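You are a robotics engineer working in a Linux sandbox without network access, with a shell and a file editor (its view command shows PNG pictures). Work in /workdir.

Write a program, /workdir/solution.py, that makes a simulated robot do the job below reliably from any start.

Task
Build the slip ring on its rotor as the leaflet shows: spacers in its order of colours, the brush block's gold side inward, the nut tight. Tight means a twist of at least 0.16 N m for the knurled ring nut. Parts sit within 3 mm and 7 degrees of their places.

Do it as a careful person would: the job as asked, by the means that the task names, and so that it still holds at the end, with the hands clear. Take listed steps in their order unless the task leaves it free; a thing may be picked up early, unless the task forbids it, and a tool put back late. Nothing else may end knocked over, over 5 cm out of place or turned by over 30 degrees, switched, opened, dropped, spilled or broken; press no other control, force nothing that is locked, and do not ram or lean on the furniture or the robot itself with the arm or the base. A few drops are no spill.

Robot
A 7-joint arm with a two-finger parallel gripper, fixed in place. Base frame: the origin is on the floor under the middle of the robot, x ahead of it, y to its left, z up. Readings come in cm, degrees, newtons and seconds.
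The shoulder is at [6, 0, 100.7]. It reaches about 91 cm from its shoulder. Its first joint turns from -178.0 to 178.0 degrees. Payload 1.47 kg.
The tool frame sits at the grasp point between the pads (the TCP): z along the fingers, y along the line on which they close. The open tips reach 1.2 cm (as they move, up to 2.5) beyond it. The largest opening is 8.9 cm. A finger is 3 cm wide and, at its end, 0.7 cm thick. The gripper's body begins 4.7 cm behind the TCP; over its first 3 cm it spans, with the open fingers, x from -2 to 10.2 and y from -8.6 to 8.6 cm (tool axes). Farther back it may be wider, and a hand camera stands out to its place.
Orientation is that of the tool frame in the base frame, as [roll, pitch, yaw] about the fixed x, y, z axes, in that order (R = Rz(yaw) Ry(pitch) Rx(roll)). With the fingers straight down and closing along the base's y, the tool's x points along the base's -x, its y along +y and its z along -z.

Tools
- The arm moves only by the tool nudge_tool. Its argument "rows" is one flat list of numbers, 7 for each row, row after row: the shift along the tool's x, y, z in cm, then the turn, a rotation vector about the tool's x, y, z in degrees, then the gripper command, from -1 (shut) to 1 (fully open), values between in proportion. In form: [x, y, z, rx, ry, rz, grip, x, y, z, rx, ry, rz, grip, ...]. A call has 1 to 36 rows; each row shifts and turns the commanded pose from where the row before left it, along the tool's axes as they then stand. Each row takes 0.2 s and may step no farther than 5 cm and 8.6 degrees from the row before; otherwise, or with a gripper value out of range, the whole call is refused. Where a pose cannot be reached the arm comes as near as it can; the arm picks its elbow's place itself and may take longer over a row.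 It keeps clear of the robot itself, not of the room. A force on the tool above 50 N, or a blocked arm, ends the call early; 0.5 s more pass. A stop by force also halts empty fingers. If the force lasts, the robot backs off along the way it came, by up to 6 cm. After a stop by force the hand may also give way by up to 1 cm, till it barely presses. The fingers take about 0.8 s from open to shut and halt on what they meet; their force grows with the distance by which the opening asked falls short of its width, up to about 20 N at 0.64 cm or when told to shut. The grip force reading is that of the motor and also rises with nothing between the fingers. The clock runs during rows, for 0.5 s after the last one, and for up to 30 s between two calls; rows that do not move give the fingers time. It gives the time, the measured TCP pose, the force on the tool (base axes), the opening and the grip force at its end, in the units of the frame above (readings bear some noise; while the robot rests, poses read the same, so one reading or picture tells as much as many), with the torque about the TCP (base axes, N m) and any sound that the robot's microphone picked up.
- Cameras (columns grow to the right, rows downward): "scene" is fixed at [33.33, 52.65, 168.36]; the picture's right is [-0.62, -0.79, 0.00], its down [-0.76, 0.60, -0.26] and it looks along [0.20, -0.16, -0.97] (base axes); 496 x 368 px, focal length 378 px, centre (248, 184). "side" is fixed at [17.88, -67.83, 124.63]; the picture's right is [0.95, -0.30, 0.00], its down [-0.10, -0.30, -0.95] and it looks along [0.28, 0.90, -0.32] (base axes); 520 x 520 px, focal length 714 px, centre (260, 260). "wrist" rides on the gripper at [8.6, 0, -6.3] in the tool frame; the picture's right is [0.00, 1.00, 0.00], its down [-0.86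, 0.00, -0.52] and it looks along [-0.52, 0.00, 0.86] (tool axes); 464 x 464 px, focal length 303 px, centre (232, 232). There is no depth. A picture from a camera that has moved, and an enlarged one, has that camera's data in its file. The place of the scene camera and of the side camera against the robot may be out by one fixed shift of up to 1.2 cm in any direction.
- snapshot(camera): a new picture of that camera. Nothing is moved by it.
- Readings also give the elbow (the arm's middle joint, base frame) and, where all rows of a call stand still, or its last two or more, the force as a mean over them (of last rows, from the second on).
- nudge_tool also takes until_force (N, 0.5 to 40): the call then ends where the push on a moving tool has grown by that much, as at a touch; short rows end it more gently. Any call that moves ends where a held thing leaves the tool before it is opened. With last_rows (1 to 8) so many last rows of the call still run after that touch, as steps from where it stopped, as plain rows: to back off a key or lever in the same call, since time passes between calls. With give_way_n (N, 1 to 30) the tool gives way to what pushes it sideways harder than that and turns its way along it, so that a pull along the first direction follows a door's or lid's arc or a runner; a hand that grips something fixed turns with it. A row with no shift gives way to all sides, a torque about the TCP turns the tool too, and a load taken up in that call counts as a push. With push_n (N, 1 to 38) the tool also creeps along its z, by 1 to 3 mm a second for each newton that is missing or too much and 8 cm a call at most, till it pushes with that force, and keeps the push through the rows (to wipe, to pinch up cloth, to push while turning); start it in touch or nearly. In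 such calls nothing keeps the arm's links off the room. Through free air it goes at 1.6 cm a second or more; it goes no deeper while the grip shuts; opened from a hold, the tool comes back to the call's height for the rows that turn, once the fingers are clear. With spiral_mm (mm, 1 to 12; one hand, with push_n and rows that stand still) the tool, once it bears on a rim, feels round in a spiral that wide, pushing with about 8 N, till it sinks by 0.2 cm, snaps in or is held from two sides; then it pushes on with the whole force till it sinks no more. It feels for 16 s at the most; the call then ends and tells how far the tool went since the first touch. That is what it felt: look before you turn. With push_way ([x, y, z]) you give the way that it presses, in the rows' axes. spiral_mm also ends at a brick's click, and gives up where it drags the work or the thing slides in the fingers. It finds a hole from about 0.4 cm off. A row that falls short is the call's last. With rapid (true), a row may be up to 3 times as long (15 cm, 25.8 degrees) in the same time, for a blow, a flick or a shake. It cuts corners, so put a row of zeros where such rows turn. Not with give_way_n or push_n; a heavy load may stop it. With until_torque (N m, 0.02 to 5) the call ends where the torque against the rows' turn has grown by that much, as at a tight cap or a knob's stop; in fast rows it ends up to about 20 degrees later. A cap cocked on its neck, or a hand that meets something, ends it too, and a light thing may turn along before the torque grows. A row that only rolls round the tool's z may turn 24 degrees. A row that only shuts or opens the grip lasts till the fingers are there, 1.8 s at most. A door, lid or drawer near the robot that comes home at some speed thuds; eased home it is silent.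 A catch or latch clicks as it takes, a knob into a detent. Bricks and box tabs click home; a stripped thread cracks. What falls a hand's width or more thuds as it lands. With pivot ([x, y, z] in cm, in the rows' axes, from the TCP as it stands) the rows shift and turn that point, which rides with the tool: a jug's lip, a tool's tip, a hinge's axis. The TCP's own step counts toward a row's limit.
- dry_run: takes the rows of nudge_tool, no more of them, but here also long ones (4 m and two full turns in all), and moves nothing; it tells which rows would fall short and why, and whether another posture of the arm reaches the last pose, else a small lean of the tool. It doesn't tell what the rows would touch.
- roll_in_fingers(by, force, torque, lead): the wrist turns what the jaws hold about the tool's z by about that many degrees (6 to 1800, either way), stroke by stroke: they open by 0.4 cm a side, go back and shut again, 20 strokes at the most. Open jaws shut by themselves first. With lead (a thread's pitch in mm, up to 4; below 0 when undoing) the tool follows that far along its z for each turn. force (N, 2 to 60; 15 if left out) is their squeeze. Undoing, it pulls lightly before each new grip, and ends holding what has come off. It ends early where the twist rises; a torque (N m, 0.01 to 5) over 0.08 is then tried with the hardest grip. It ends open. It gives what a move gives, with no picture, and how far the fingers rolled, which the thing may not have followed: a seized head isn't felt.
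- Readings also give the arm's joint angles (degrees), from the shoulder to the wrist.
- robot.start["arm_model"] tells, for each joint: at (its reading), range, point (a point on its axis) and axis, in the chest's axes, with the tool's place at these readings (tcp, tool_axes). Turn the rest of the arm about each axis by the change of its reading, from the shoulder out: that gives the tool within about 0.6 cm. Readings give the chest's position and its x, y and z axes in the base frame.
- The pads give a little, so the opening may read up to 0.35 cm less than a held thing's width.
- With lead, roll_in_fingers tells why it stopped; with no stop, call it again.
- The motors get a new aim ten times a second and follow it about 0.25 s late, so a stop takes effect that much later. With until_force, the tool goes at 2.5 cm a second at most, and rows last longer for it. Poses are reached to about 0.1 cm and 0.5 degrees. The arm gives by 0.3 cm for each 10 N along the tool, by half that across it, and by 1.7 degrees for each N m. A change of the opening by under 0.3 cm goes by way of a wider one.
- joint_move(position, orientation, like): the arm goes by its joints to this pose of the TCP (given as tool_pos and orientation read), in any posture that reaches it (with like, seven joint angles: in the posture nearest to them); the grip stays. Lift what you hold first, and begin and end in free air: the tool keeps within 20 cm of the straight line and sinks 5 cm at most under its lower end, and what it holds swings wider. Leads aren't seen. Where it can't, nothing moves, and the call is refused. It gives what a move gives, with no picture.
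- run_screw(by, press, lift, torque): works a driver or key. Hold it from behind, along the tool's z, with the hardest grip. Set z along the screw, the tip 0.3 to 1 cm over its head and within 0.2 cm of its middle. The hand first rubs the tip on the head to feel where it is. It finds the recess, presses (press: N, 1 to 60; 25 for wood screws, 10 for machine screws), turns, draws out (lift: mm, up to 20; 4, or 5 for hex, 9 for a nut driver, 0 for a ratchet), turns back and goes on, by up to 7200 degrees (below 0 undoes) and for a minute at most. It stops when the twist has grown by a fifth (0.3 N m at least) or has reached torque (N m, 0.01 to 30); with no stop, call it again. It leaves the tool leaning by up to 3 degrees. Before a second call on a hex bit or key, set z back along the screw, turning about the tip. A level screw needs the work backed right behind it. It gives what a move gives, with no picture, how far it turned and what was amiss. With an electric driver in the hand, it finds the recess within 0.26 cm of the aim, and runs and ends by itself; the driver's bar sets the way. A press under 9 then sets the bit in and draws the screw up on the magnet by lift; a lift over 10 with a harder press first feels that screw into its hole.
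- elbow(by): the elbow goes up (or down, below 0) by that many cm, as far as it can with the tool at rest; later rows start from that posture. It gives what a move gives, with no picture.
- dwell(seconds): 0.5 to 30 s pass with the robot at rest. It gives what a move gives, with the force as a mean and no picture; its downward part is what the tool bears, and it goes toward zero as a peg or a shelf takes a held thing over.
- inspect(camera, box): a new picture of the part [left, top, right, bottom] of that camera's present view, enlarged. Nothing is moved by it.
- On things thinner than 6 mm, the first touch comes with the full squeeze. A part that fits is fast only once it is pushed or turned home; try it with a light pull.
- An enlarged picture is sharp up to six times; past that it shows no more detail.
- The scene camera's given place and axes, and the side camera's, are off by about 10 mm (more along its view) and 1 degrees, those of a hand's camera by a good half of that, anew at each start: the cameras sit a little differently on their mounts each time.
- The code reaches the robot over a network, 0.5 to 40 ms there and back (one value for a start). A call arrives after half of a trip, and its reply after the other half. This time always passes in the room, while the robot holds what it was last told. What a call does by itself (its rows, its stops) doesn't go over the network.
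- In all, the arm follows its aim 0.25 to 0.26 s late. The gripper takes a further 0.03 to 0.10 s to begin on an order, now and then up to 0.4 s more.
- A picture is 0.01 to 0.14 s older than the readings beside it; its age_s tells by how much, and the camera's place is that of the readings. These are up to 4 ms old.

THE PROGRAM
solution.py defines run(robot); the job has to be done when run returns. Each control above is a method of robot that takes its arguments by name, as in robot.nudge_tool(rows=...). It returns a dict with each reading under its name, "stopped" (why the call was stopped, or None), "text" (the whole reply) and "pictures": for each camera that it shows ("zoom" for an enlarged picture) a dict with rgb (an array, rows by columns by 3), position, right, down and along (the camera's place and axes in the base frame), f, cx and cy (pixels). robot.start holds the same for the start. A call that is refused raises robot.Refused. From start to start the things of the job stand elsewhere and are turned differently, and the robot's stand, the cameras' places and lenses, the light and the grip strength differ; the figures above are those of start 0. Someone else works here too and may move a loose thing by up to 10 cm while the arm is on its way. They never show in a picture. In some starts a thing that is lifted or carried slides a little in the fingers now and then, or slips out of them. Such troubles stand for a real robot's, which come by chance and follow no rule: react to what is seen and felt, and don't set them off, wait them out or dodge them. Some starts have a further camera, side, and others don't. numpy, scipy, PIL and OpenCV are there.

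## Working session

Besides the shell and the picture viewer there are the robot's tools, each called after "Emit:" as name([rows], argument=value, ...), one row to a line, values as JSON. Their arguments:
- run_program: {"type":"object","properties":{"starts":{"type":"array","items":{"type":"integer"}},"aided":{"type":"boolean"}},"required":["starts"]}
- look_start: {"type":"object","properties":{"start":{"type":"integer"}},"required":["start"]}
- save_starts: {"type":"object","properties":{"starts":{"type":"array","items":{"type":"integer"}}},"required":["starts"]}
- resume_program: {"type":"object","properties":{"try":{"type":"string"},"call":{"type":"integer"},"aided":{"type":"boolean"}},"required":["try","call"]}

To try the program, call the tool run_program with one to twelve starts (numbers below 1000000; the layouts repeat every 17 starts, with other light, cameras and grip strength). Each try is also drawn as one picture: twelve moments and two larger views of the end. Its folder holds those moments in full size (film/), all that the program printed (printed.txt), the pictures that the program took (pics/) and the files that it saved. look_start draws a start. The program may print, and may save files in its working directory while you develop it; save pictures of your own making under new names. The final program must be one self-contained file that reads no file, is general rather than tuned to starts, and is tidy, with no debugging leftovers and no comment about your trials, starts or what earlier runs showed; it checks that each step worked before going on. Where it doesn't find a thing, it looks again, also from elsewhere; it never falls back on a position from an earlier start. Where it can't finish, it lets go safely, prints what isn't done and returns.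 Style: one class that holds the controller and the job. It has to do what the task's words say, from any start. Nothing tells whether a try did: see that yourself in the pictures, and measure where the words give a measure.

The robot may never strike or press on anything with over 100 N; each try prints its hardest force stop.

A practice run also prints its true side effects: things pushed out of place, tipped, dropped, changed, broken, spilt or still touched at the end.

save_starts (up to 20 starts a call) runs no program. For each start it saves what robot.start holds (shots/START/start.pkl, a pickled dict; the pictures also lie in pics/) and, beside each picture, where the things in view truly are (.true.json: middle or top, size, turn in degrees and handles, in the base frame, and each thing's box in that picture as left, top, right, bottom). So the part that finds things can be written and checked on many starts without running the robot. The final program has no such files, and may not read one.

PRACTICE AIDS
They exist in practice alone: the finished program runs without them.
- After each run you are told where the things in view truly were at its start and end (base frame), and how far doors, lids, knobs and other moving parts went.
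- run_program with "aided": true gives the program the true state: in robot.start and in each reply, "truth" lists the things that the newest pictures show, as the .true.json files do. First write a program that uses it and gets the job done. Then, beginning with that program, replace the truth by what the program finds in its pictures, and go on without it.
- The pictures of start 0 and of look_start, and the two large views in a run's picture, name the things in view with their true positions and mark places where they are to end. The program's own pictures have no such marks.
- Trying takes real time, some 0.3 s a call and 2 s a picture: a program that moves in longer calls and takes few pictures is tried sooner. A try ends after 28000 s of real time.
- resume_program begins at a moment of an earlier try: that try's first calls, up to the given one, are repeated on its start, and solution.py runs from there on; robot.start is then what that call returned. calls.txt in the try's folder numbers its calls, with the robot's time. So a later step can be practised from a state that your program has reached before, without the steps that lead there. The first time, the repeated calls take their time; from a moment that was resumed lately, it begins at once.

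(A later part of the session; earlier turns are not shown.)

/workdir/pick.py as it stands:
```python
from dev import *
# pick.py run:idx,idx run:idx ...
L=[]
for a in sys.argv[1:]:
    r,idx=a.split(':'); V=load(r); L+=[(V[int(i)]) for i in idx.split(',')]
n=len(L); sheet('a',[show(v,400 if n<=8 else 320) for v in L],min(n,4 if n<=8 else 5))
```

Emit:
run_program(starts=[401,402,403,404,405,406,407,408,409,410,411,412])

```text
start 401: the program ran to its end; ended at 802 s after 400 calls; force stops 0; side effects: none; picture: runs/029_start401/film.png
truly, at the start (base frame, cm): ball bearing middle [34.5, -21.3, 74.5], turned 152.0 degrees; red spacer middle [28.7, -33.1, 74.4], turned 154.0 degrees; brass contact ring middle [37.7, -41.9, 74.4], turned -91.0 degrees; purple spacer middle [20.2, -36.4, 74.4], turned -46.0 degrees; brass contact ring middle [22.6, -31.0, 74.4], turned 123.0 degrees; green spacer middle [41.9, -36.3, 74.4], turned -100.0 degrees; brass contact ring middle [51.3, -29.1, 74.4], turned -59.0 degrees; blue spacer middle [46.8, -23.1, 74.4], turned 33.0 degrees; ball bearing middle [15.1, -43.5, 74.5], turned -54.0 degrees; clear housing middle [33.5, -53.8, 77.9], turned -85.0 degrees; orange brush block middle [17.7, -50.7, 77.7], turned -173.0 degrees; end cover middle [6.7, -60.9, 74.4], turned -32.0 degrees; knurled ring nut middle [5.9, -52.7, 74.6], turned 9.0 degrees; slip ring rotor middle [27.9, -44.9, 80.4], turned -135.0 degrees; leaflet middle [44.7, -65.2, 87.3], turned -133.0 degrees; brush stand middle [17.7, -50.7, 74.9], turned -173.0 degrees
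truly, at the end (base frame, cm): ball bearing middle [28.0, -44.9, 83.7], turned 123.0 degrees; red spacer middle [27.9, -44.9, 77.8], turned 145.0 degrees; brass contact ring middle [27.9, -44.9, 80.3], turned -154.0 degrees; purple spacer middle [27.9, -44.9, 79.5], turned -32.0 degrees; brass contact ring middle [27.9, -44.9, 78.6], turned 152.0 degrees; green spacer middle [27.9, -44.9, 81.1], turned -121.0 degrees; brass contact ring middle [27.9, -44.9, 82.0], turned -91.0 degrees; blue spacer middle [27.9, -44.9, 82.8], turned -3.0 degrees; ball bearing middle [27.9, -44.9, 76.9], turned 97.0 degrees; clear housing middle [27.6, -44.5, 80.3], turned -135.0 degrees; orange brush block middle [26.1, -43.0, 80.5], turned -135.0 degrees; end cover middle [27.9, -44.9, 84.7], turned -9.0 degrees; knurled ring nut middle [27.9, -44.9, 85.8], turned 39.0 degrees; slip ring rotor middle [27.9, -44.9, 80.4], turned -137.0 degrees; brush stand middle [17.7, -50.7, 74.9], turned -173.0 degrees; leaflet middle [44.7, -65.2, 87.3], turned -133.0 degrees
The slip ring is built and its nut is tight.
tighter .03 .02 .07 .12 .07 .10 .10 .16 .13 .15 .15 .18 .17 .14 .12 .15 .18 .17 .15 .10

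start 402: the program ran to its end; ended at 783 s after 401 calls; force stops 0; side effects: none; picture: runs/029_start402/film.png
truly, at the start (base frame, cm): ball bearing middle [69.4, 28.0, 74.5], turned 24.0 degrees; red spacer middle [39.8, 60.9, 74.4], turned -125.0 degrees; brass contact ring middle [66.1, 16.5, 74.4], turned 68.0 degrees; purple spacer middle [35.8, 38.1, 74.4], turned -115.0 degrees; brass contact ring middle [39.0, 46.6, 74.4], turned 46.0 degrees; green spacer middle [59.3, 40.9, 74.4], turned 134.0 degrees; brass contact ring middle [47.6, 45.1, 74.4], turned -82.0 degrees; blue spacer middle [33.6, 43.4, 74.4], turned 45.0 degrees; ball bearing middle [60.1, 32.7, 74.5], turned 91.0 degrees; clear housing middle [66.0, 37.9, 77.9], turned -5.0 degrees; orange brush block middle [60.5, 23.9, 77.7], turned -73.0 degrees; end cover middle [64.5, 4.3, 74.4], turned -45.0 degrees; knurled ring nut middle [52.4, 22.7, 74.6], turned 47.0 degrees; scrap tray middle [15.9, 59.0, 75.4], turned -45.0 degrees; slip ring rotor middle [52.0, 35.0, 80.4], turned -45.0 degrees; black clamp knob middle [4.6, 68.9, 83.2], turned -45.0 degrees
truly, at the end (base frame, cm): ball bearing middle [52.0, 35.0, 83.7], turned 36.0 degrees; red spacer middle [52.0, 35.0, 77.8], turned -152.0 degrees; brass contact ring middle [52.0, 35.0, 82.0], turned 99.0 degrees; purple spacer middle [52.0, 35.0, 79.5], turned -164.0 degrees; brass contact ring middle [52.0, 35.0, 80.3], turned 27.0 degrees; green spacer middle [52.0, 35.0, 81.1], turned -9.0 degrees; brass contact ring middle [52.0, 35.0, 78.6], turned -92.0 degrees; blue spacer middle [52.0, 35.0, 82.8], turned 24.0 degrees; ball bearing middle [52.0, 35.0, 76.9], turned 142.0 degrees; clear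 housing middle [51.5, 34.6, 80.3], turned -49.0 degrees; orange brush block middle [50.0, 33.3, 80.5], turned -49.0 degrees; end cover middle [52.0, 35.0, 84.7], turned -14.0 degrees; knurled ring nut middle [52.0, 35.0, 85.8], turned 57.0 degrees; slip ring rotor middle [52.0, 35.0, 80.4], turned -47.0 degrees; brush stand middle [60.5, 23.9, 74.9], turned -73.0 degrees; leaflet middle [71.3, 54.4, 87.3], turned -45.0 degrees
The slip ring is built and its nut is tight.
tighter .03 .01 .10 .22 .25 .24 .21 .21 .20 .24 .18 .17 .22 .22 .23 .20 .17 .14 .23 .23

start 403: the program ran to its end; ended at 789 s after 403 calls; force stops 0; side effects: none; picture: runs/029_start403/film.png
truly, at the start (base frame, cm): ball bearing middle [46.9, 30.5, 74.5], turned -63.0 degrees; red spacer middle [27.5, 36.9, 74.4], turned 79.0 degrees; brass contact ring middle [31.4, 47.0, 74.4], turned -95.0 degrees; purple spacer middle [23.6, 52.4, 74.4], turned -77.0 degrees; brass contact ring middle [41.5, 21.5, 74.4], turned 73.0 degrees; green spacer middle [35.7, 55.1, 74.4], turned -95.0 degrees; brass contact ring middle [42.2, 43.7, 74.4], turned -170.0 degrees; blue spacer middle [21.2, 44.9, 74.4], turned 69.0 degrees; ball bearing middle [29.6, 27.4, 74.5], turned 94.0 degrees; clear housing middle [61.3, 28.3, 77.9], turned 76.0 degrees; orange brush block middle [54.5, 23.6, 77.7], turned -37.0 degrees; end cover middle [60.5, 16.4, 74.4], turned 94.0 degrees; knurled ring nut middle [48.2, 19.9, 74.6], turned -45.0 degrees; scrap tray middle [1.8, 59.0, 75.4], turned -45.0 degrees; black clamp knob middle [-9.5, 68.9, 83.2], turned -45.0 degrees; slip ring rotor middle [37.8, 35.0, 80.4], turned -45.0 degrees
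truly, at the end (base frame, cm): ball bearing middle [37.9, 35.0, 76.9], turned -57.0 degrees; red spacer middle [37.8, 35.0, 77.8], turned 78.0 degrees; brass contact ring middle [37.8, 35.0, 80.3], turned -107.0 degrees; purple spacer middle [37.8, 35.0, 79.5], turned -101.0 degrees; brass contact ring middle [37.8, 35.0, 82.0], turned 90.0 degrees; green spacer middle [37.8, 35.0, 81.1], turned 102.0 degrees; brass contact ring middle [37.9, 35.0, 78.6], turned 156.0 degrees; blue spacer middle [37.8, 35.0, 82.8], turned 46.0 degrees; ball bearing middle [37.9, 35.0, 83.7], turned 64.0 degrees; clear housing middle [37.5, 34.6, 80.3], turned -44.0 degrees; orange brush block middle [36.0, 33.1, 80.5], turned -44.0 degrees; end cover middle [37.8, 35.0, 84.7], turned 126.0 degrees; knurled ring nut middle [37.8, 35.0, 85.8], turned 12.0 degrees; slip ring rotor middle [37.8, 35.0, 80.4], turned -43.0 degrees; leaflet middle [57.2, 54.4, 87.3], turned -45.0 degrees; brush stand middle [54.4, 23.7, 74.9], turned -36.0 degrees
The slip ring is built and its nut is tight.
looser .00 .04 .08 .11 .11 .14 .12 .17 .19 .17 .20 .20 .21 .15 .14 .12 .06 .00 .01 .01

start 404: the program ran to its end; ended at 888 s after 436 calls; force stops 0; side effects: none; picture: runs/029_start404/film.png
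truly, at the start (base frame, cm): ball bearing middle [48.9, 49.3, 74.5], turned -64.0 degrees; red spacer middle [45.9, 23.5, 74.4], turned 113.0 degrees; brass contact ring middle [55.0, 20.8, 74.4], turned -143.0 degrees; purple spacer middle [81.7, 19.3, 74.4], turned -127.0 degrees; brass contact ring middle [32.7, 48.5, 74.4], turned 67.0 degrees; green spacer middle [69.4, 33.6, 74.4], turned 7.0 degrees; brass contact ring middle [38.6, 51.9, 74.4], turned -57.0 degrees; blue spacer middle [59.5, 45.7, 74.4], turned -21.0 degrees; ball bearing middle [66.1, 28.3, 74.5], turned -129.0 degrees; clear housing middle [61.2, 14.6, 77.9], turned -144.0 degrees; orange brush block middle [68.5, 11.7, 77.7], turned -49.0 degrees; end cover middle [44.8, 31.2, 74.4], turned -26.0 degrees; knurled ring nut middle [60.8, 37.6, 74.6], turned 180.0 degrees; scrap tray middle [19.4, 55.5, 75.4], turned -45.0 degrees; black clamp knob middle [8.1, 65.4, 83.2], turned -45.0 degrees; blue contact lid middle [8.1, 65.4, 81.7], turned -45.0 degrees
truly, at the end (base frame, cm): ball bearing middle [55.5, 31.5, 83.7], turned -90.0 degrees; red spacer middle [55.5, 31.5, 77.8], turned 134.0 degrees; brass contact ring middle [55.5, 31.5, 78.6], turned -106.0 degrees; purple spacer middle [55.5, 31.5, 79.5], turned -106.0 degrees; brass contact ring middle [55.5, 31.5, 82.0], turned 40.0 degrees; green spacer middle [55.5, 31.5, 81.1], turned 44.0 degrees; brass contact ring middle [55.5, 31.5, 80.3], turned -80.0 degrees; blue spacer middle [55.5, 31.5, 82.8], turned -27.0 degrees; ball bearing middle [55.5, 31.5, 76.9], turned -126.0 degrees; clear housing middle [55.1, 31.1, 80.3], turned -45.0 degrees; orange brush block middle [53.7, 29.7, 80.5], turned -45.0 degrees; end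 cover middle [55.5, 31.5, 84.7], turned -144.0 degrees; knurled ring nut middle [55.5, 31.5, 85.8], turned -166.0 degrees; slip ring rotor middle [55.5, 31.5, 80.4], turned -43.0 degrees; leaflet middle [74.6, 49.9, 87.3], turned -45.0 degrees; brush stand middle [68.3, 11.8, 74.9], turned -49.0 degrees
The slip ring is built and its nut is tight.
looser .01 .00 .16 .21 .20 .18 .20 .17 .21 .21 .21 .26 .26 .23 .26 .21 .14 .12 .10 .05

start 405: the program ran to its end; ended at 792 s after 398 calls; force stops 0; side effects: none; picture: runs/029_start405/film.png
truly, at the start (base frame, cm): ball bearing middle [54.9, -33.6, 74.5], turned 158.0 degrees; red spacer middle [15.4, -42.8, 74.4], turned 117.0 degrees; brass contact ring middle [24.0, -61.9, 74.4], turned 24.0 degrees; purple spacer middle [39.0, -34.6, 74.4], turned -32.0 degrees; brass contact ring middle [28.4, -58.4, 74.4], turned -132.0 degrees; green spacer middle [24.3, -31.0, 74.4], turned -61.0 degrees; brass contact ring middle [44.5, -39.1, 74.4], turned -7.0 degrees; blue spacer middle [47.4, -29.1, 74.4], turned -24.0 degrees; ball bearing middle [16.2, -50.8, 74.5], turned -149.0 degrees; clear housing middle [36.8, -49.3, 77.9], turned -148.0 degrees; orange brush block middle [15.6, -61.8, 77.7], turned -146.0 degrees; end cover middle [4.1, -59.5, 74.4], turned 153.0 degrees; knurled ring nut middle [6.8, -51.5, 74.6], turned 150.0 degrees; black clamp knob middle [61.9, 2.5, 83.2], turned -135.0 degrees; scrap tray middle [52.0, -8.8, 75.4], turned -135.0 degrees; blue contact lid middle [61.9, 2.5, 81.7], turned -135.0 degrees
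truly, at the end (base frame, cm): ball bearing middle [27.9, -44.9, 83.7], turned -146.0 degrees; red spacer middle [27.9, -44.9, 77.8], turned 136.0 degrees; brass contact ring middle [27.9, -44.9, 80.3], turned 99.0 degrees; purple spacer middle [27.9, -44.9, 79.5], turned -38.0 degrees; brass contact ring middle [27.9, -44.9, 78.6], turned -83.0 degrees; green spacer middle [27.9, -44.9, 81.1], turned -70.0 degrees; brass contact ring middle [27.9, -44.9, 82.0], turned -19.0 degrees; blue spacer middle [27.9, -44.9, 82.8], turned -48.0 degrees; ball bearing middle [28.0, -44.9, 76.9], turned -149.0 degrees; clear housing middle [27.5, -44.4, 80.3], turned -136.0 degrees; orange brush block middle [26.1, -43.0, 80.5], turned -137.0 degrees; end cover middle [27.9, -44.9, 84.7], turned -177.0 degrees; knurled ring nut middle [27.9, -44.9, 85.8], turned -143.0 degrees; slip ring rotor middle [27.9, -44.9, 80.4], turned -133.0 degrees; leaflet middle [49.0, -62.0, 87.3], turned -135.0 degrees; brush stand middle [15.6, -61.8, 74.9], turned -146.0 degrees
The slip ring is built and its nut is tight.
looser .15 .24 .26 .27 .28 .24 .23 .21 .21 .18 .21 .18 .14 .08 .08 .01 .01 .01 .03 .01

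start 406: the program ran to its end; ended at 924 s after 446 calls; force stops 0; side effects: none; picture: runs/029_start406/film.png
truly, at the start (base frame, cm): ball bearing middle [50.4, 51.5, 74.5], turned 4.0 degrees; red spacer middle [40.1, 49.6, 74.4], turned 85.0 degrees; brass contact ring middle [54.6, 46.5, 74.4], turned 70.0 degrees; purple spacer middle [34.2, 45.3, 74.4], turned 112.0 degrees; brass contact ring middle [27.0, 40.6, 74.4], turned -160.0 degrees; green spacer middle [42.9, 32.4, 74.4], turned 48.0 degrees; brass contact ring middle [59.2, 43.8, 74.4], turned 135.0 degrees; blue spacer middle [66.5, 36.2, 74.4], turned -150.0 degrees; ball bearing middle [40.2, 40.8, 74.5], turned -32.0 degrees; clear housing middle [64.3, 12.9, 77.9], turned -73.0 degrees; orange brush block middle [73.7, 29.0, 77.7], turned -13.0 degrees; end cover middle [55.8, 17.8, 74.4], turned 26.0 degrees; knurled ring nut middle [48.2, 26.2, 74.6], turned 131.0 degrees; scrap tray middle [15.9, 59.0, 75.4], turned -45.0 degrees; black clamp knob middle [4.6, 68.9, 83.2], turned -45.0 degrees
truly, at the end (base frame, cm): ball bearing middle [52.0, 35.0, 83.7], turned -71.0 degrees; red spacer middle [52.0, 35.0, 77.8], turned 61.0 degrees; brass contact ring middle [52.0, 35.0, 78.6], turned 112.0 degrees; purple spacer middle [52.0, 35.0, 79.5], turned 88.0 degrees; brass contact ring middle [52.0, 35.0, 82.0], turned 173.0 degrees; green spacer middle [52.0, 35.0, 81.1], turned 21.0 degrees; brass contact ring middle [52.0, 35.0, 80.3], turned -179.0 degrees; blue spacer middle [52.0, 35.0, 82.8], turned -114.0 degrees; ball bearing middle [52.0, 35.0, 76.9], turned -47.0 degrees; clear housing middle [51.5, 34.6, 80.3], turned -48.0 degrees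; orange brush block middle [50.0, 33.2, 80.5], turned -48.0 degrees; end cover middle [52.0, 35.0, 84.7], turned 43.0 degrees; knurled ring nut middle [52.0, 35.0, 85.8], turned -75.0 degrees; slip ring rotor middle [52.0, 35.0, 80.4], turned -47.0 degrees; leaflet middle [72.0, 52.7, 87.3], turned -43.0 degrees; brush stand middle [73.7, 29.0, 74.9], turned -13.0 degrees
The slip ring is built and its nut is tight.
tighter .04 .03 .16 .20 .19 .14 .15 .19 .14 .14 .14 .15 .18 .19 .17 .13 .13 .16 .15 .17

start 407: the program ran to its end; ended at 830 s after 413 calls; force stops 0; side effects: none; picture: runs/029_start407/film.png
truly, at the start (base frame, cm): ball bearing middle [44.2, 23.1, 74.5], turned 159.0 degrees; red spacer middle [46.1, 51.6, 74.4], turned 64.0 degrees; brass contact ring middle [34.0, 67.8, 74.4], turned 180.0 degrees; purple spacer middle [52.0, 40.6, 74.4], turned 82.0 degrees; brass contact ring middle [49.9, 31.4, 74.4], turned 123.0 degrees; green spacer middle [21.9, 56.9, 74.4], turned -55.0 degrees; brass contact ring middle [28.7, 51.7, 74.4], turned -64.0 degrees; blue spacer middle [31.5, 57.0, 74.4], turned -46.0 degrees; ball bearing middle [16.9, 50.0, 74.5], turned 145.0 degrees; clear housing middle [39.3, 54.8, 77.9], turned -23.0 degrees; orange brush block middle [54.4, 17.6, 77.7], turned -16.0 degrees; end cover middle [34.8, 32.8, 74.4], turned -30.0 degrees; knurled ring nut middle [29.9, 45.0, 74.6], turned 104.0 degrees; slip ring rotor middle [41.4, 38.5, 80.4], turned -45.0 degrees; leaflet middle [60.7, 57.9, 87.3], turned -45.0 degrees; brush stand middle [54.4, 17.6, 74.9], turned -16.0 degrees
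truly, at the end (base frame, cm): ball bearing middle [41.4, 38.6, 83.7], turned 151.0 degrees; red spacer middle [41.4, 38.5, 77.8], turned 163.0 degrees; brass contact ring middle [41.4, 38.5, 82.0], turned -180.0 degrees; purple spacer middle [41.4, 38.5, 79.5], turned 118.0 degrees; brass contact ring middle [41.4, 38.5, 78.6], turned 135.0 degrees; green spacer middle [41.4, 38.5, 81.1], turned -80.0 degrees; brass contact ring middle [41.4, 38.5, 80.3], turned -80.0 degrees; blue spacer middle [41.4, 38.6, 82.8], turned -142.0 degrees; ball bearing middle [41.4, 38.5, 76.9], turned 117.0 degrees; clear housing middle [41.0, 38.1, 80.3], turned -42.0 degrees; orange brush block middle [39.7, 36.6, 80.5], turned -42.0 degrees; end cover middle [41.4, 38.5, 84.7], turned -69.0 degrees; knurled ring nut middle [41.4, 38.5, 85.8], turned 134.0 degrees; slip ring rotor middle [41.4, 38.5, 80.4], turned -43.0 degrees; leaflet middle [60.7, 57.9, 87.3], turned -45.0 degrees; brush stand middle [54.5, 17.6, 74.9], turned -16.0 degrees
The slip ring is built and its nut is tight.
looser .01 .23 .26 .23 .22 .24 .21 .20 .20 .17 .15 .13 .14 .09 .05 .05 .01 .03 .02 .01

start 408: the program ran to its end; ended at 826 s after 421 calls; force stops 0; side effects: none; picture: runs/029_start408/film.png
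truly, at the start (base frame, cm): ball bearing middle [48.5, 54.0, 74.5], turned -68.0 degrees; red spacer middle [56.3, 52.7, 74.4], turned -137.0 degrees; brass contact ring middle [58.9, 45.4, 74.4], turned 113.0 degrees; purple spacer middle [46.4, 30.4, 74.4], turned -125.0 degrees; brass contact ring middle [69.1, 54.3, 74.4], turned 53.0 degrees; green spacer middle [65.0, 43.3, 74.4], turned 36.0 degrees; brass contact ring middle [49.8, 39.6, 74.4], turned 134.0 degrees; blue spacer middle [44.7, 47.6, 74.4], turned 29.0 degrees; ball bearing middle [59.0, 61.8, 74.5], turned 29.0 degrees; clear housing middle [63.6, 22.7, 77.9], turned 6.0 degrees; orange brush block middle [57.1, 19.9, 77.7], turned -124.0 degrees; end cover middle [49.3, 11.4, 74.4], turned -76.0 degrees; knurled ring nut middle [50.8, 24.8, 74.6], turned 75.0 degrees; blue lead middle [54.0, -5.0, 74.2]; red lead middle [54.0, -16.0, 74.2]; blue plug middle [66.8, -2.6, 74.6], turned -90.0 degrees
truly, at the end (base frame, cm): ball bearing middle [56.5, 33.0, 76.9], turned -73.0 degrees; red spacer middle [56.5, 33.0, 77.8], turned -154.0 degrees; brass contact ring middle [56.5, 33.0, 78.6], turned 119.0 degrees; purple spacer middle [56.5, 33.0, 79.5], turned -124.0 degrees; brass contact ring middle [56.5, 33.0, 82.0], turned 47.0 degrees; green spacer middle [56.5, 33.0, 81.1], turned 37.0 degrees; brass contact ring middle [56.5, 33.0, 80.3], turned 178.0 degrees; blue spacer middle [56.5, 33.0, 82.8], turned 13.0 degrees; ball bearing middle [56.5, 33.0, 83.7], turned 15.0 degrees; clear housing middle [55.9, 33.0, 80.3], turned -88.0 degrees; orange brush block middle [53.9, 32.9, 80.5], turned -88.0 degrees; end cover middle [56.5, 33.0, 84.7], turned -58.0 degrees; knurled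 ring nut middle [56.5, 33.0, 85.8], turned -150.0 degrees; slip ring rotor middle [56.5, 33.0, 80.4], turned -88.0 degrees; brush stand middle [57.1, 20.0, 74.9], turned -123.0 degrees; leaflet middle [83.9, 33.0, 87.3], turned -90.0 degrees
The slip ring is built and its nut is tight.
looser .03 .03 .14 .16 .16 .18 .20 .21 .25 .22 .22 .21 .17 .17 .20 .23 .20 .15 .15 .15

start 409: the program ran to its end; ended at 804 s after 410 calls; force stops 0; side effects: none; picture: runs/029_start409/film.png
truly, at the start (base frame, cm): ball bearing middle [28.5, 31.4, 74.5], turned 9.0 degrees; red spacer middle [50.6, 30.5, 74.4], turned -163.0 degrees; brass contact ring middle [35.0, 44.3, 74.4], turned 167.0 degrees; purple spacer middle [15.5, 45.1, 74.4], turned -66.0 degrees; brass contact ring middle [48.9, 42.3, 74.4], turned -71.0 degrees; green spacer middle [24.1, 58.3, 74.4], turned 166.0 degrees; brass contact ring middle [20.9, 53.0, 74.4], turned -34.0 degrees; blue spacer middle [29.3, 47.3, 74.4], turned -65.0 degrees; ball bearing middle [14.0, 52.0, 74.5], turned 37.0 degrees; clear housing middle [57.0, 15.3, 77.9], turned 138.0 degrees; orange brush block middle [59.2, 25.5, 77.7], turned -42.0 degrees; end cover middle [39.6, 49.4, 74.4], turned 81.0 degrees; knurled ring nut middle [43.0, 25.4, 74.6], turned -76.0 degrees; slip ring rotor middle [37.8, 35.0, 80.4], turned -45.0 degrees; leaflet middle [57.2, 54.4, 87.3], turned -45.0 degrees; brush stand middle [59.2, 25.5, 74.9], turned -42.0 degrees
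truly, at the end (base frame, cm): ball bearing middle [37.9, 35.0, 76.9], turned 3.0 degrees; red spacer middle [37.8, 35.0, 77.8], turned -150.0 degrees; brass contact ring middle [37.8, 35.0, 80.3], turned 120.0 degrees; purple spacer middle [37.8, 35.0, 79.5], turned -92.0 degrees; brass contact ring middle [37.8, 35.0, 78.6], turned 31.0 degrees; green spacer middle [37.8, 35.0, 81.1], turned 153.0 degrees; brass contact ring middle [37.8, 35.0, 82.0], turned -59.0 degrees; blue spacer middle [37.8, 35.0, 82.8], turned -78.0 degrees; ball bearing middle [37.8, 35.0, 83.7], turned -4.0 degrees; clear housing middle [37.5, 34.6, 80.3], turned -44.0 degrees; orange brush block middle [36.1, 33.2, 80.5], turned -44.0 degrees; end cover middle [37.8, 35.0, 84.7], turned 26.0 degrees; knurled ring nut middle [37.8, 35.0, 85.8], turned -32.0 degrees; slip ring rotor middle [37.8, 35.0, 80.4], turned -43.0 degrees; leaflet middle [57.2, 54.4, 87.3], turned -45.0 degrees; brush stand middle [59.2, 25.5, 74.9], turned -42.0 degrees
The slip ring is built and its nut is tight.
looser .01 .11 .22 .18 .21 .23 .21 .21 .16 .17 .18 .20 .23 .26 .21 .17 .12 .11 .08 .06

start 410: the program ran to its end; ended at 1034 s after 486 calls; force stops 0; side effects: none; picture: runs/029_start410/film.png
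truly, at the start (base frame, cm): ball bearing middle [25.9, 59.2, 74.5], turned 94.0 degrees; red spacer middle [25.4, 40.0, 74.4], turned -141.0 degrees; brass contact ring middle [33.2, 46.4, 74.4], turned -157.0 degrees; purple spacer middle [53.2, 39.9, 74.4], turned -168.0 degrees; brass contact ring middle [29.8, 51.5, 74.4], turned -120.0 degrees; green spacer middle [22.5, 45.3, 74.4], turned -83.0 degrees; brass contact ring middle [34.7, 54.9, 74.4], turned 116.0 degrees; blue spacer middle [40.1, 50.4, 74.4], turned -2.0 degrees; ball bearing middle [43.0, 21.9, 74.5], turned -102.0 degrees; clear housing middle [61.2, 34.6, 77.9], turned -44.0 degrees; orange brush block middle [52.6, 25.5, 77.7], turned -54.0 degrees; end cover middle [63.9, 20.9, 74.4], turned -8.0 degrees; knurled ring nut middle [55.8, 16.5, 74.6], turned 162.0 degrees; scrap tray middle [5.3, 62.6, 75.4], turned -45.0 degrees; black clamp knob middle [-6.0, 72.5, 83.2], turned -45.0 degrees
truly, at the end (base frame, cm): ball bearing middle [41.4, 38.5, 83.7], turned 88.0 degrees; red spacer middle [41.4, 38.5, 77.8], turned -175.0 degrees; brass contact ring middle [41.4, 38.5, 82.0], turned -166.0 degrees; purple spacer middle [41.4, 38.5, 79.5], turned 141.0 degrees; brass contact ring middle [41.4, 38.6, 78.6], turned -138.0 degrees; green spacer middle [41.3, 38.5, 81.1], turned -103.0 degrees; brass contact ring middle [41.4, 38.5, 80.3], turned 103.0 degrees; blue spacer middle [41.3, 38.6, 82.8], turned -8.0 degrees; ball bearing middle [41.4, 38.5, 76.9], turned -115.0 degrees; clear housing middle [41.0, 38.1, 80.3], turned -42.0 degrees; orange brush block middle [39.7, 36.6, 80.5], turned -42.0 degrees; end cover middle [41.4, 38.5, 84.7], turned 41.0 degrees; knurled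 ring nut middle [41.4, 38.5, 85.8], turned -139.0 degrees; slip ring rotor middle [41.4, 38.5, 80.4], turned -43.0 degrees; brush stand middle [52.6, 25.5, 74.9], turned -54.0 degrees; leaflet middle [60.7, 57.9, 87.3], turned -45.0 degrees
The slip ring is built and its nut is tight.
looser .04 .17 .18 .20 .14 .16 .20 .15 .19 .20 .27 .24 .20 .17 .17 .08 .04 .01 .00 .04

start 411: the program ran to its end; ended at 941 s after 458 calls; force stops 0; side effects: none; picture: runs/029_start411/film.png
truly, at the start (base frame, cm): ball bearing middle [18.7, 53.0, 74.5], turned 135.0 degrees; red spacer middle [29.8, 55.9, 74.4], turned 64.0 degrees; brass contact ring middle [27.9, 45.4, 74.4], turned 170.0 degrees; purple spacer middle [55.0, 15.0, 74.4], turned -116.0 degrees; brass contact ring middle [36.0, 61.3, 74.4], turned -113.0 degrees; green spacer middle [54.4, 42.7, 74.4], turned 8.0 degrees; brass contact ring middle [40.9, 44.7, 74.4], turned 67.0 degrees; blue spacer middle [24.9, 36.9, 74.4], turned -138.0 degrees; ball bearing middle [41.9, 19.6, 74.5], turned 23.0 degrees; clear housing middle [59.3, 36.4, 77.9], turned 92.0 degrees; orange brush block middle [55.8, 25.5, 77.7], turned -82.0 degrees; end cover middle [37.7, 28.7, 74.4], turned 85.0 degrees; knurled ring nut middle [50.5, 11.4, 74.6], turned 67.0 degrees; slip ring rotor middle [44.9, 35.0, 80.4], turned -45.0 degrees; brush stand middle [55.8, 25.5, 74.9], turned -82.0 degrees
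truly, at the end (base frame, cm): ball bearing middle [44.9, 35.0, 83.7], turned 78.0 degrees; red spacer middle [44.9, 35.0, 77.8], turned 10.0 degrees; brass contact ring middle [44.9, 35.0, 80.3], turned 174.0 degrees; purple spacer middle [44.9, 35.0, 79.5], turned -92.0 degrees; brass contact ring middle [44.9, 35.0, 82.0], turned -137.0 degrees; green spacer middle [44.9, 35.0, 81.1], turned -85.0 degrees; brass contact ring middle [44.9, 35.0, 78.6], turned 65.0 degrees; blue spacer middle [44.9, 35.0, 82.8], turned -162.0 degrees; ball bearing middle [44.9, 35.0, 76.9], turned 32.0 degrees; clear housing middle [44.5, 34.6, 80.3], turned -48.0 degrees; orange brush block middle [43.0, 33.2, 80.5], turned -48.0 degrees; end cover middle [44.9, 35.0, 84.7], turned -77.0 degrees; knurled ring nut middle [44.9, 35.0, 85.8], turned 102.0 degrees; slip ring rotor middle [44.9, 35.0, 80.4], turned -47.0 degrees; brush stand middle [55.8, 25.5, 74.9], turned -82.0 degrees; leaflet middle [63.4, 54.4, 87.3], turned -44.0 degrees
The slip ring is built and its nut is tight.
tighter .02 .07 .15 .11 .14 .15 .22 .16 .17 .21 .20 .21 .15 .15 .19 .20 .23 .15 .12 .10

start 412: the program ran to its end; ended at 4758 s after 845 calls; force stops 0; side effects: sr bearing1 on the floor; picture: runs/029_start412/film.png
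truly, at the start (base frame, cm): ball bearing middle [14.5, 55.2, 74.5], turned -157.0 degrees; red spacer middle [33.1, 42.2, 74.4], turned -121.0 degrees; brass contact ring middle [37.5, 38.1, 74.4], turned 111.0 degrees; purple spacer middle [34.2, 70.8, 74.4], turned 17.0 degrees; brass contact ring middle [31.7, 65.1, 74.4], turned -67.0 degrees; green spacer middle [40.3, 62.7, 74.4], turned -16.0 degrees; brass contact ring middle [48.2, 52.8, 74.4], turned -60.0 degrees; blue spacer middle [44.1, 57.8, 74.4], turned -145.0 degrees; ball bearing middle [32.0, 34.9, 74.5], turned -160.0 degrees; clear housing middle [65.3, 35.3, 77.9], turned 8.0 degrees; orange brush block middle [54.2, 34.9, 77.7], turned -21.0 degrees; end cover middle [23.7, 48.9, 74.4], turned 60.0 degrees; knurled ring nut middle [43.8, 28.9, 74.6], turned -147.0 degrees; blue lead middle [66.5, 17.0, 74.2]; brush stand middle [54.2, 34.9, 74.9], turned -21.0 degrees; slip ring rotor middle [41.4, 45.6, 80.4], turned -45.0 degrees
truly, at the end (base frame, cm): ball bearing middle [14.5, 55.2, 74.5], turned -157.0 degrees; red spacer middle [33.1, 42.2, 74.4], turned -121.0 degrees; brass contact ring middle [37.5, 38.1, 74.4], turned 111.0 degrees; purple spacer middle [34.2, 70.8, 74.4], turned 17.0 degrees; brass contact ring middle [31.7, 65.1, 74.4], turned -67.0 degrees; green spacer middle [40.3, 62.7, 74.4], turned -16.0 degrees; brass contact ring middle [48.2, 52.8, 74.4], turned -60.0 degrees; blue spacer middle [44.1, 57.8, 74.4], turned -145.0 degrees; ball bearing middle [-75.8, 61.2, 0.5], turned -146.0 degrees; clear housing middle [65.3, 35.3, 77.9], turned 8.0 degrees; orange brush block middle [54.2, 34.9, 77.7], turned -21.0 degrees; end cover middle [23.7, 48.9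, 74.4], turned 60.0 degrees; knurled ring nut middle [43.8, 28.9, 74.6], turned -147.0 degrees; slip ring rotor middle [41.4, 45.6, 80.4], turned -45.0 degrees; scrap tray middle [5.3, 69.6, 75.4], turned -45.0 degrees; black clamp knob middle [-6.0, 79.5, 83.2], turned -45.0 degrees
Stopped at bearing: it was not found. Not done: bearing, red, brass, purple, brass, green, brass, blue, bearing, housing, block, cover, nut.
```

```bash
cd /workdir; N=6 python3 lg.py 029 | cut -c1-175; grep -n -m1 -B8 -A14 "thud\|left the tool" runs/029_start412/log.txt | cut -c1-210
```

```text
== 029_start401 ok
tighter .03 .02 .07 .12 .07 .10 .10 .16 .13 .15 .15 .18 .17 .14 .12 .15 .18 .17 .15 .10 turns 0.1 1.7 1.9
== 029_start402 ok
tighter .03 .01 .10 .22 .25 .24 .21 .21 .20 .24 .18 .17 .22 .22 .23 .20 .17 .14 .23 .23 turns 0.3 -1.7 -1.4
 L84 v18 ring_lift(bearing) -> -0.26
== 029_start403 ok
looser .00 .04 .08 .11 .11 .14 .12 .17 .19 .17 .20 .20 .21 .15 .14 .12 .06 .00 .01 .01 turns -0.0 -1.4 -1.1
== 029_start404 ok
looser .01 .00 .16 .21 .20 .18 .20 .17 .21 .21 .21 .26 .26 .23 .26 .21 .14 .12 .10 .05 turns -0.5 -4.2 3.1 4.9 4.9 -2.0 -3.0
 L160 v27 NEW brass [101.05  13.74] 0.6
 L357 v49 NEW bearing [43.24 56.47] 0.9
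 L358 v49 take_ring(<bearing at=[48.89 49.3  73.93]>) -> False
== 029_start405 ok
looser .15 .24 .26 .27 .28 .24 .23 .21 .21 .18 .21 .18 .14 .08 .08 .01 .01 .01 .03 .01 turns 0.1 -3.1 -0.9
 L168 v29 NEW purple [ 34.03 -30.15] 0.9
 L169 v29 take_ring(<purple at=[ 38.97 -34.57  73.96]>) -> False
 L488 v67 #262 nudge n4 {'push_n': 8, 'spiral_mm': 3, } t469.2 [25.42, -42.1, 84.44] [179.8, -1.0, -45.9] gap1.99 the tool went since the first touch:
 L601 v79 block_lift() -> -0.22
== 029_start406 ok
tighter .04 .03 .16 .20 .19 .14 .15 .19 .14 .14 .14 .15 .18 .19 .17 .13 .13 .16 .15 .17 turns -0.9 -0.9 -0.4
 L407 v54 #219 nudge n8  t364.5 [65.0, 13.28, 95.13] [179.9, 0.0, 17.5] gap0.0 heard: thud
 L415 v57 NEW housing [65.17 13.11] 1.9; block [76.24 33.11] 0.7; housing [71.34
 L455 v65 HELD housing True [0.04 0.01 7.12] moved [0.07 0.01 0.  ] tilt 0.2 (+0.0) spin -4.5 looks 2 q 0.67
 L555 v78 #302 nudge n8  t563.0 [55.88, 17.8, 88.37] [179.9, -0.3, 19.5] gap0.06 stopped in row 8: the held thing left the tool; the commanded pose is
 L564 v81 NEW cover [55.87 17.7 ] 2.5
== 029_start407 ok
looser .01 .23 .26 .23 .22 .24 .21 .20 .20 .17 .15 .13 .14 .09 .05 .05 .01 .03 .02 .01 turns -0.4 0.5 1.4
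 L60 v16 grasp(([44.31 23.1  76.47], 31.15, 0), 3.20) -> False
 L61 v16 take_ring(<bearing at=[44.31 23.1  73.92]>) -> False
 L142 v25 NEW bearing [51.42 25.4 ] 1.0
 L376 v51 take_ring(<bearing at=[44.31 23.1  73.92]>) -> False
== 029_start408 ok
looser .03 .03 .14 .16 .16 .18 .20 .21 .25 .22 .22 .21 .17 .17 .20 .23 .20 .15 .15 .15 turns -0.1 3.7 -0.3 1.1
 L405 v53 NEW block [61.55 -4.98] 0.5
 L546 v70 HELD cover True [-0.   -0.06  2.81] moved [-0.06 -0.06  0.42] tilt 0.1 (+0.0) spin -0.0 looks 1 q 0.99
 L585 v74 HELD nut True [-0.17 -0.07  3.37] moved [-0.2  -0.07  0.72] tilt 1.8 (+1.7) spin -0.0 looks 1 q 0.93
== 029_start409 ok
looser .01 .11 .22 .18 .21 .23 .21 .21 .16 .17 .18 .20 .23 .26 .21 .17 .12 .11 .08 .06 turns -0.3 -0.7 -0.4
 L66 v17 HELD bearing True [-0.08 -0.02  3.17] moved [-0.07 -0.02  0.51] tilt 0.1 (-0.0) spin -0.0 looks 1 q 0.97
 L140 v25 HELD brass True [-0.13  0.02  3.  ] moved [-0.08  0.02  0.36] tilt 0.3 (+0.0) spin -0.0 looks 1 q 0.99
 L167 v29 NEW purple [11.16 47.73] 0.9
 L168 v29 take_ring(<purple at=[15.47 45.14 73.91]>) -> False
== 029_start410 ok
looser .04 .17 .18 .20 .14 .16 .20 .15 .19 .20 .27 .24 .20 .17 .17 .08 .04 .01 .00 .04 turns 1.0 1.2 3.0
 L61 v16 #37 nudge n8  t87.1 [43.0, 21.87, 89.35] [179.8, -0.4, 60.5] gap0.0 stopped in row 8: the held thing left the tool; the commanded pose is no
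 L70 v19 NEW bearing [43.39 21.46] 2.7; housing [61.77  5.24] 0.6
 L166 v32 NEW brass [28.82 42.41] 0.9
 L167 v32 take_ring(<brass at=[33.22 46.42 73.93]>) -> False
 L222 v38 #125 nudge n8  t244.4 [53.29, 40.17, 87.65] [179.4, -0.2, 110.4] gap0.01 stopped in row 8: the held thing left the tool; the commanded pose 
 L231 v41 NEW purple [53.52 41.36] 2.6
== 029_start411 ok
tighter .02 .07 .15 .11 .14 .15 .22 .16 .17 .21 .20 .21 .15 .15 .19 .20 .23 .15 .12 .10 turns 0.3 -1.2 -2.0
 L105 v21 HELD red True [-0.26 -0.03  2.86] moved [-0.15 -0.03  0.32] tilt 0.1 (-0.0) spin -0.0 looks 1 q 0.98
 L212 v32 #116 nudge n7  t209.9 [41.4, 36.67, 91.01] [180.0, 0.0, 45.8] gap0.01 heard: thud stopped in row 7: the held thing left the tool; the comman
 L220 v35 ring_lift(brass) -> None
 L226 v35 press([44.89 35.   80.77], 41.98) -> None
 L232 v38 ring_lift(brass) -> None
 L239 v41 NEW brass [32.8  43.01] 2.6
== 029_start412 Stopped at bearing: it was not found. Not done: bearing, red, brass, purple, brass, green, brass, blue, bearing, housing, block, cover, nut. turns
 nut []
 L62 v16 #38 nudge n1  t88.7 [31.9, 34.91, 90.91] [-179.8, -0.1, 73.2] gap2.99 heard: thud
 L80 v23 measure(<>, [32.09 32.11 75.48]) -> (None, (<>, <>, <>, <>))
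 L96 v25 grasp(([26.96 35.23 76.53], 45.41, 0), 3.20) -> False
 L117 v32 measure(<>, [28.6  34.56 75.48]) -> (None, (<>, <>, <>, <>))
 L129 v36 measure(<>, [25.52 38.06 75.48]) -> (None, (<>, <>, <>, <>))
 L141 v40 measure(<>, [23.83 40.06 75.48]) -> (None, (<>, <>, <>, <>))
55-lower([31.99 34.92 78.03], 73.28) -> -0.08
56-  #34 nudge n1  t82.6 [32.03, 34.92, 77.81] [179.7, 0.1, 73.5] F[0.0, 0.5, 0.6] gap4.55 j[54, 13, 0, 136, 0, 31, -20]
57-  #35 nudge n6 {'until_force': 5} t84.3 [31.91, 34.96, 76.54] [-179.8, 0.0, 73.1] F[0.1, -0.3, 0.0] gap4.55 j[53, 15, 0, 136, 0, 29, -20]
58-lower([31.99 34.92 76.53], 73.28) -> 0.01
59-  #36 nudge n1  t85.4 [31.95, 35.0, 76.54] [-179.8, 0.0, 73.2] F[0.24, 0.02, -0.14] gap3.16 j[53, 15, 0, 136, 0, 29, -20]
60-grasp(([31.99 34.92 76.53], 73.28, 0), 3.20) -> True
61-take_ring(<kind=bearing at=[31.99 34.92 73.98]>) -> True
62-  #37 nudge n8  t87.6 [31.91, 34.91, 90.91] [-179.8, -0.1, 73.2] F[0.2, -0.2, 0.3] gap0.0 j[52, -3, 1, 130, 0, 53, -20]
63:  #38 nudge n1  t88.7 [31.9, 34.91, 90.91] [-179.8, -0.1, 73.2] F[0.22, 0.22, -0.24] gap2.99 j[52, -3, 1, 130, 0, 53, -20] heard: thud
64-  #39 nudge n4  t90.2 [34.85, 38.83, 98.01] [179.7, -9.9, 53.2] F[-0.2, -0.6, -0.2] gap8.9 j[51, -5, 3, 123, 0, 52, 0]
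65-  #40 snapshot view17
66-  #41 nudge n15  t93.8 [27.52, 37.19, 97.89] [179.8, -9.9, 153.8] F[-0.2, 0.4, 0.0] gap8.9 j[57, -7, -1, 123, 11, 66, -103]
67-  #42 snapshot view18
68-  #43 nudge n29  t100.2 [35.24, 31.32, 97.91] [179.9, -9.7, -46.8] F[-0.3, -0.4, -0.1] gap8.9 j[31, -8, 20, 123, -8, 66, 101]
69-  #44 snapshot view19
70-  #45 nudge n32  t109.3 [25.96, 32.52, 90.97] [-179.6, 5.0, 176.3] F[-0.3, 0.0, 0.1] gap8.9 j[59, -14, 2, 142, -6, 50, -112]
71-  #46 inspect view20
72-  #47 nudge n36  t117.1 [33.71, 26.07, 90.89] [179.9, 5.0, -74.6] F[-0.5, 0.3, 0.3] gap8.9 j[30, -14, 10, 142, 9, 50, 109]
73-  #48 inspect view21
74-search_pose() -> ([31.91 31.7  76.01 44.91 69.93  0.  ], 0.64)
75-  #49 nudge n27  t132.2 [29.79, 38.02, 90.93] [179.8, 4.8, 111.1] F[-0.3, -1.1, -0.7] gap8.9 j[44, 2, 16, 124, -5, 57, -48]
76-  #50 inspect view22
77-search_pose() -> ([30.83 31.41 75.67 45.57 62.14 -0.01], 0.52)
```

```bash
cd /workdir && sed -n 77,100p runs/029_start412/log.txt | cut -c1-170; python3 pick.py 029_start412:16,17,18,19,20,23,24,25
```

```text
search_pose() -> ([30.83 31.41 75.67 45.57 62.14 -0.01], 0.52)
  #51 nudge n18  t149.9 [38.25, 31.01, 90.98] [179.9, 5.0, -9.3] F[0.6, -0.2, 0.3] gap8.9 j[35, 2, 7, 124, 4, 57, 49]
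  #52 inspect view23
search_pose() -> ([ 31.18  32.88  75.77 224.94  72.58  -0.  ], 0.50)
measure(<>, [32.09 32.11 75.48]) -> (None, (<>, <>, <>, <>))
  #53 nudge n28  t175.8 [22.24, 34.86, 90.92] [-179.9, 5.4, -177.4] F[-0.6, 1.1, -0.9] gap8.9 j[58, -14, 9, 142, -4, 49, -113]
  #54 inspect view24
  #55 nudge n36  t183.6 [30.66, 29.25, 90.91] [179.6, 5.0, -67.6] F[0.0, -0.1, 0.9] gap8.9 j[30, -14, 18, 142, 12, 51, 107]
  #56 inspect view25
search_pose() -> ([26.96 35.23 75.57 45.41 63.41  0.  ], 0.72)
measure(<>, [28.34 35.03 75.48]) -> ([26.96 35.23 75.57 45.41 63.41  0.  ], (<>, <>))
find_fallen(bearing, [31.91 34.91 90.91]) -> <>
  #57 nudge n17  t197.3 [26.94, 35.31, 90.24] [-179.8, -0.1, 45.6] F[-0.3, 0.0, 0.6] gap4.4 j[42, -7, 17, 136, 3, 51, 12]
  #58 nudge n25 {'until_force': 5} t202.8 [27.04, 35.26, 77.98] [-179.8, 0.0, 44.9] F[-0.2, -1.1, -1.1] gap4.4 j[42, 10, 17, 141, -6, 29, 18]
lower([26.96 35.23 78.03], 45.41) -> -0.05
  #59 nudge n1  t203.5 [26.94, 35.18, 77.76] [179.7, 0.1, 45.4] F[-0.5, 0.3, 0.7] gap4.4 j[42, 10, 17, 141, -6, 29, 19]
  #60 nudge n5 {'until_force': 5} t205.1 [26.96, 35.32, 76.49] [-179.8, 0.0, 45.5] F[-0.4, -0.8, 0.1] gap4.4 j[42, 12, 16, 141, -7, 27, 19]
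lower([26.96 35.23 76.53], 45.41) -> -0.04
  #61 nudge n1  t206.4 [26.95, 35.31, 76.48] [-179.8, 0.0, 45.5] F[0.02, 0.11, 0.27] gap0.0 j[42, 12, 16, 141, -7, 27, 19]
  #62 nudge n1  t207.7 [27.0, 35.24, 76.48] [-179.8, 0.0, 45.5] F[-0.3, -0.04, 0.05] gap4.43 j[42, 12, 16, 142, -7, 27, 19]
grasp(([26.96 35.23 76.53], 45.41, 0), 3.20) -> False
  #63 nudge n1  t208.6 [27.0, 35.25, 76.48] [-179.8, 0.0, 45.5] F[0.03, 0.11, 0.1] gap5.64 j[42, 12, 16, 142, -7, 27, 19]
  #64 nudge n7  t210.5 [27.01, 35.23, 90.3] [179.8, -0.1, 45.5] F[1.2, 0.2, -0.5] gap5.64 j[41, -7, 18, 135, 2, 51, 12]
  #65 nudge n1  t211.2 [27.01, 35.24, 90.28] [-179.8, -0.2, 45.5] F[-0.6, 0.6, 0.0] gap5.64 j[41, -7, 18, 136, 3, 51, 11]
```

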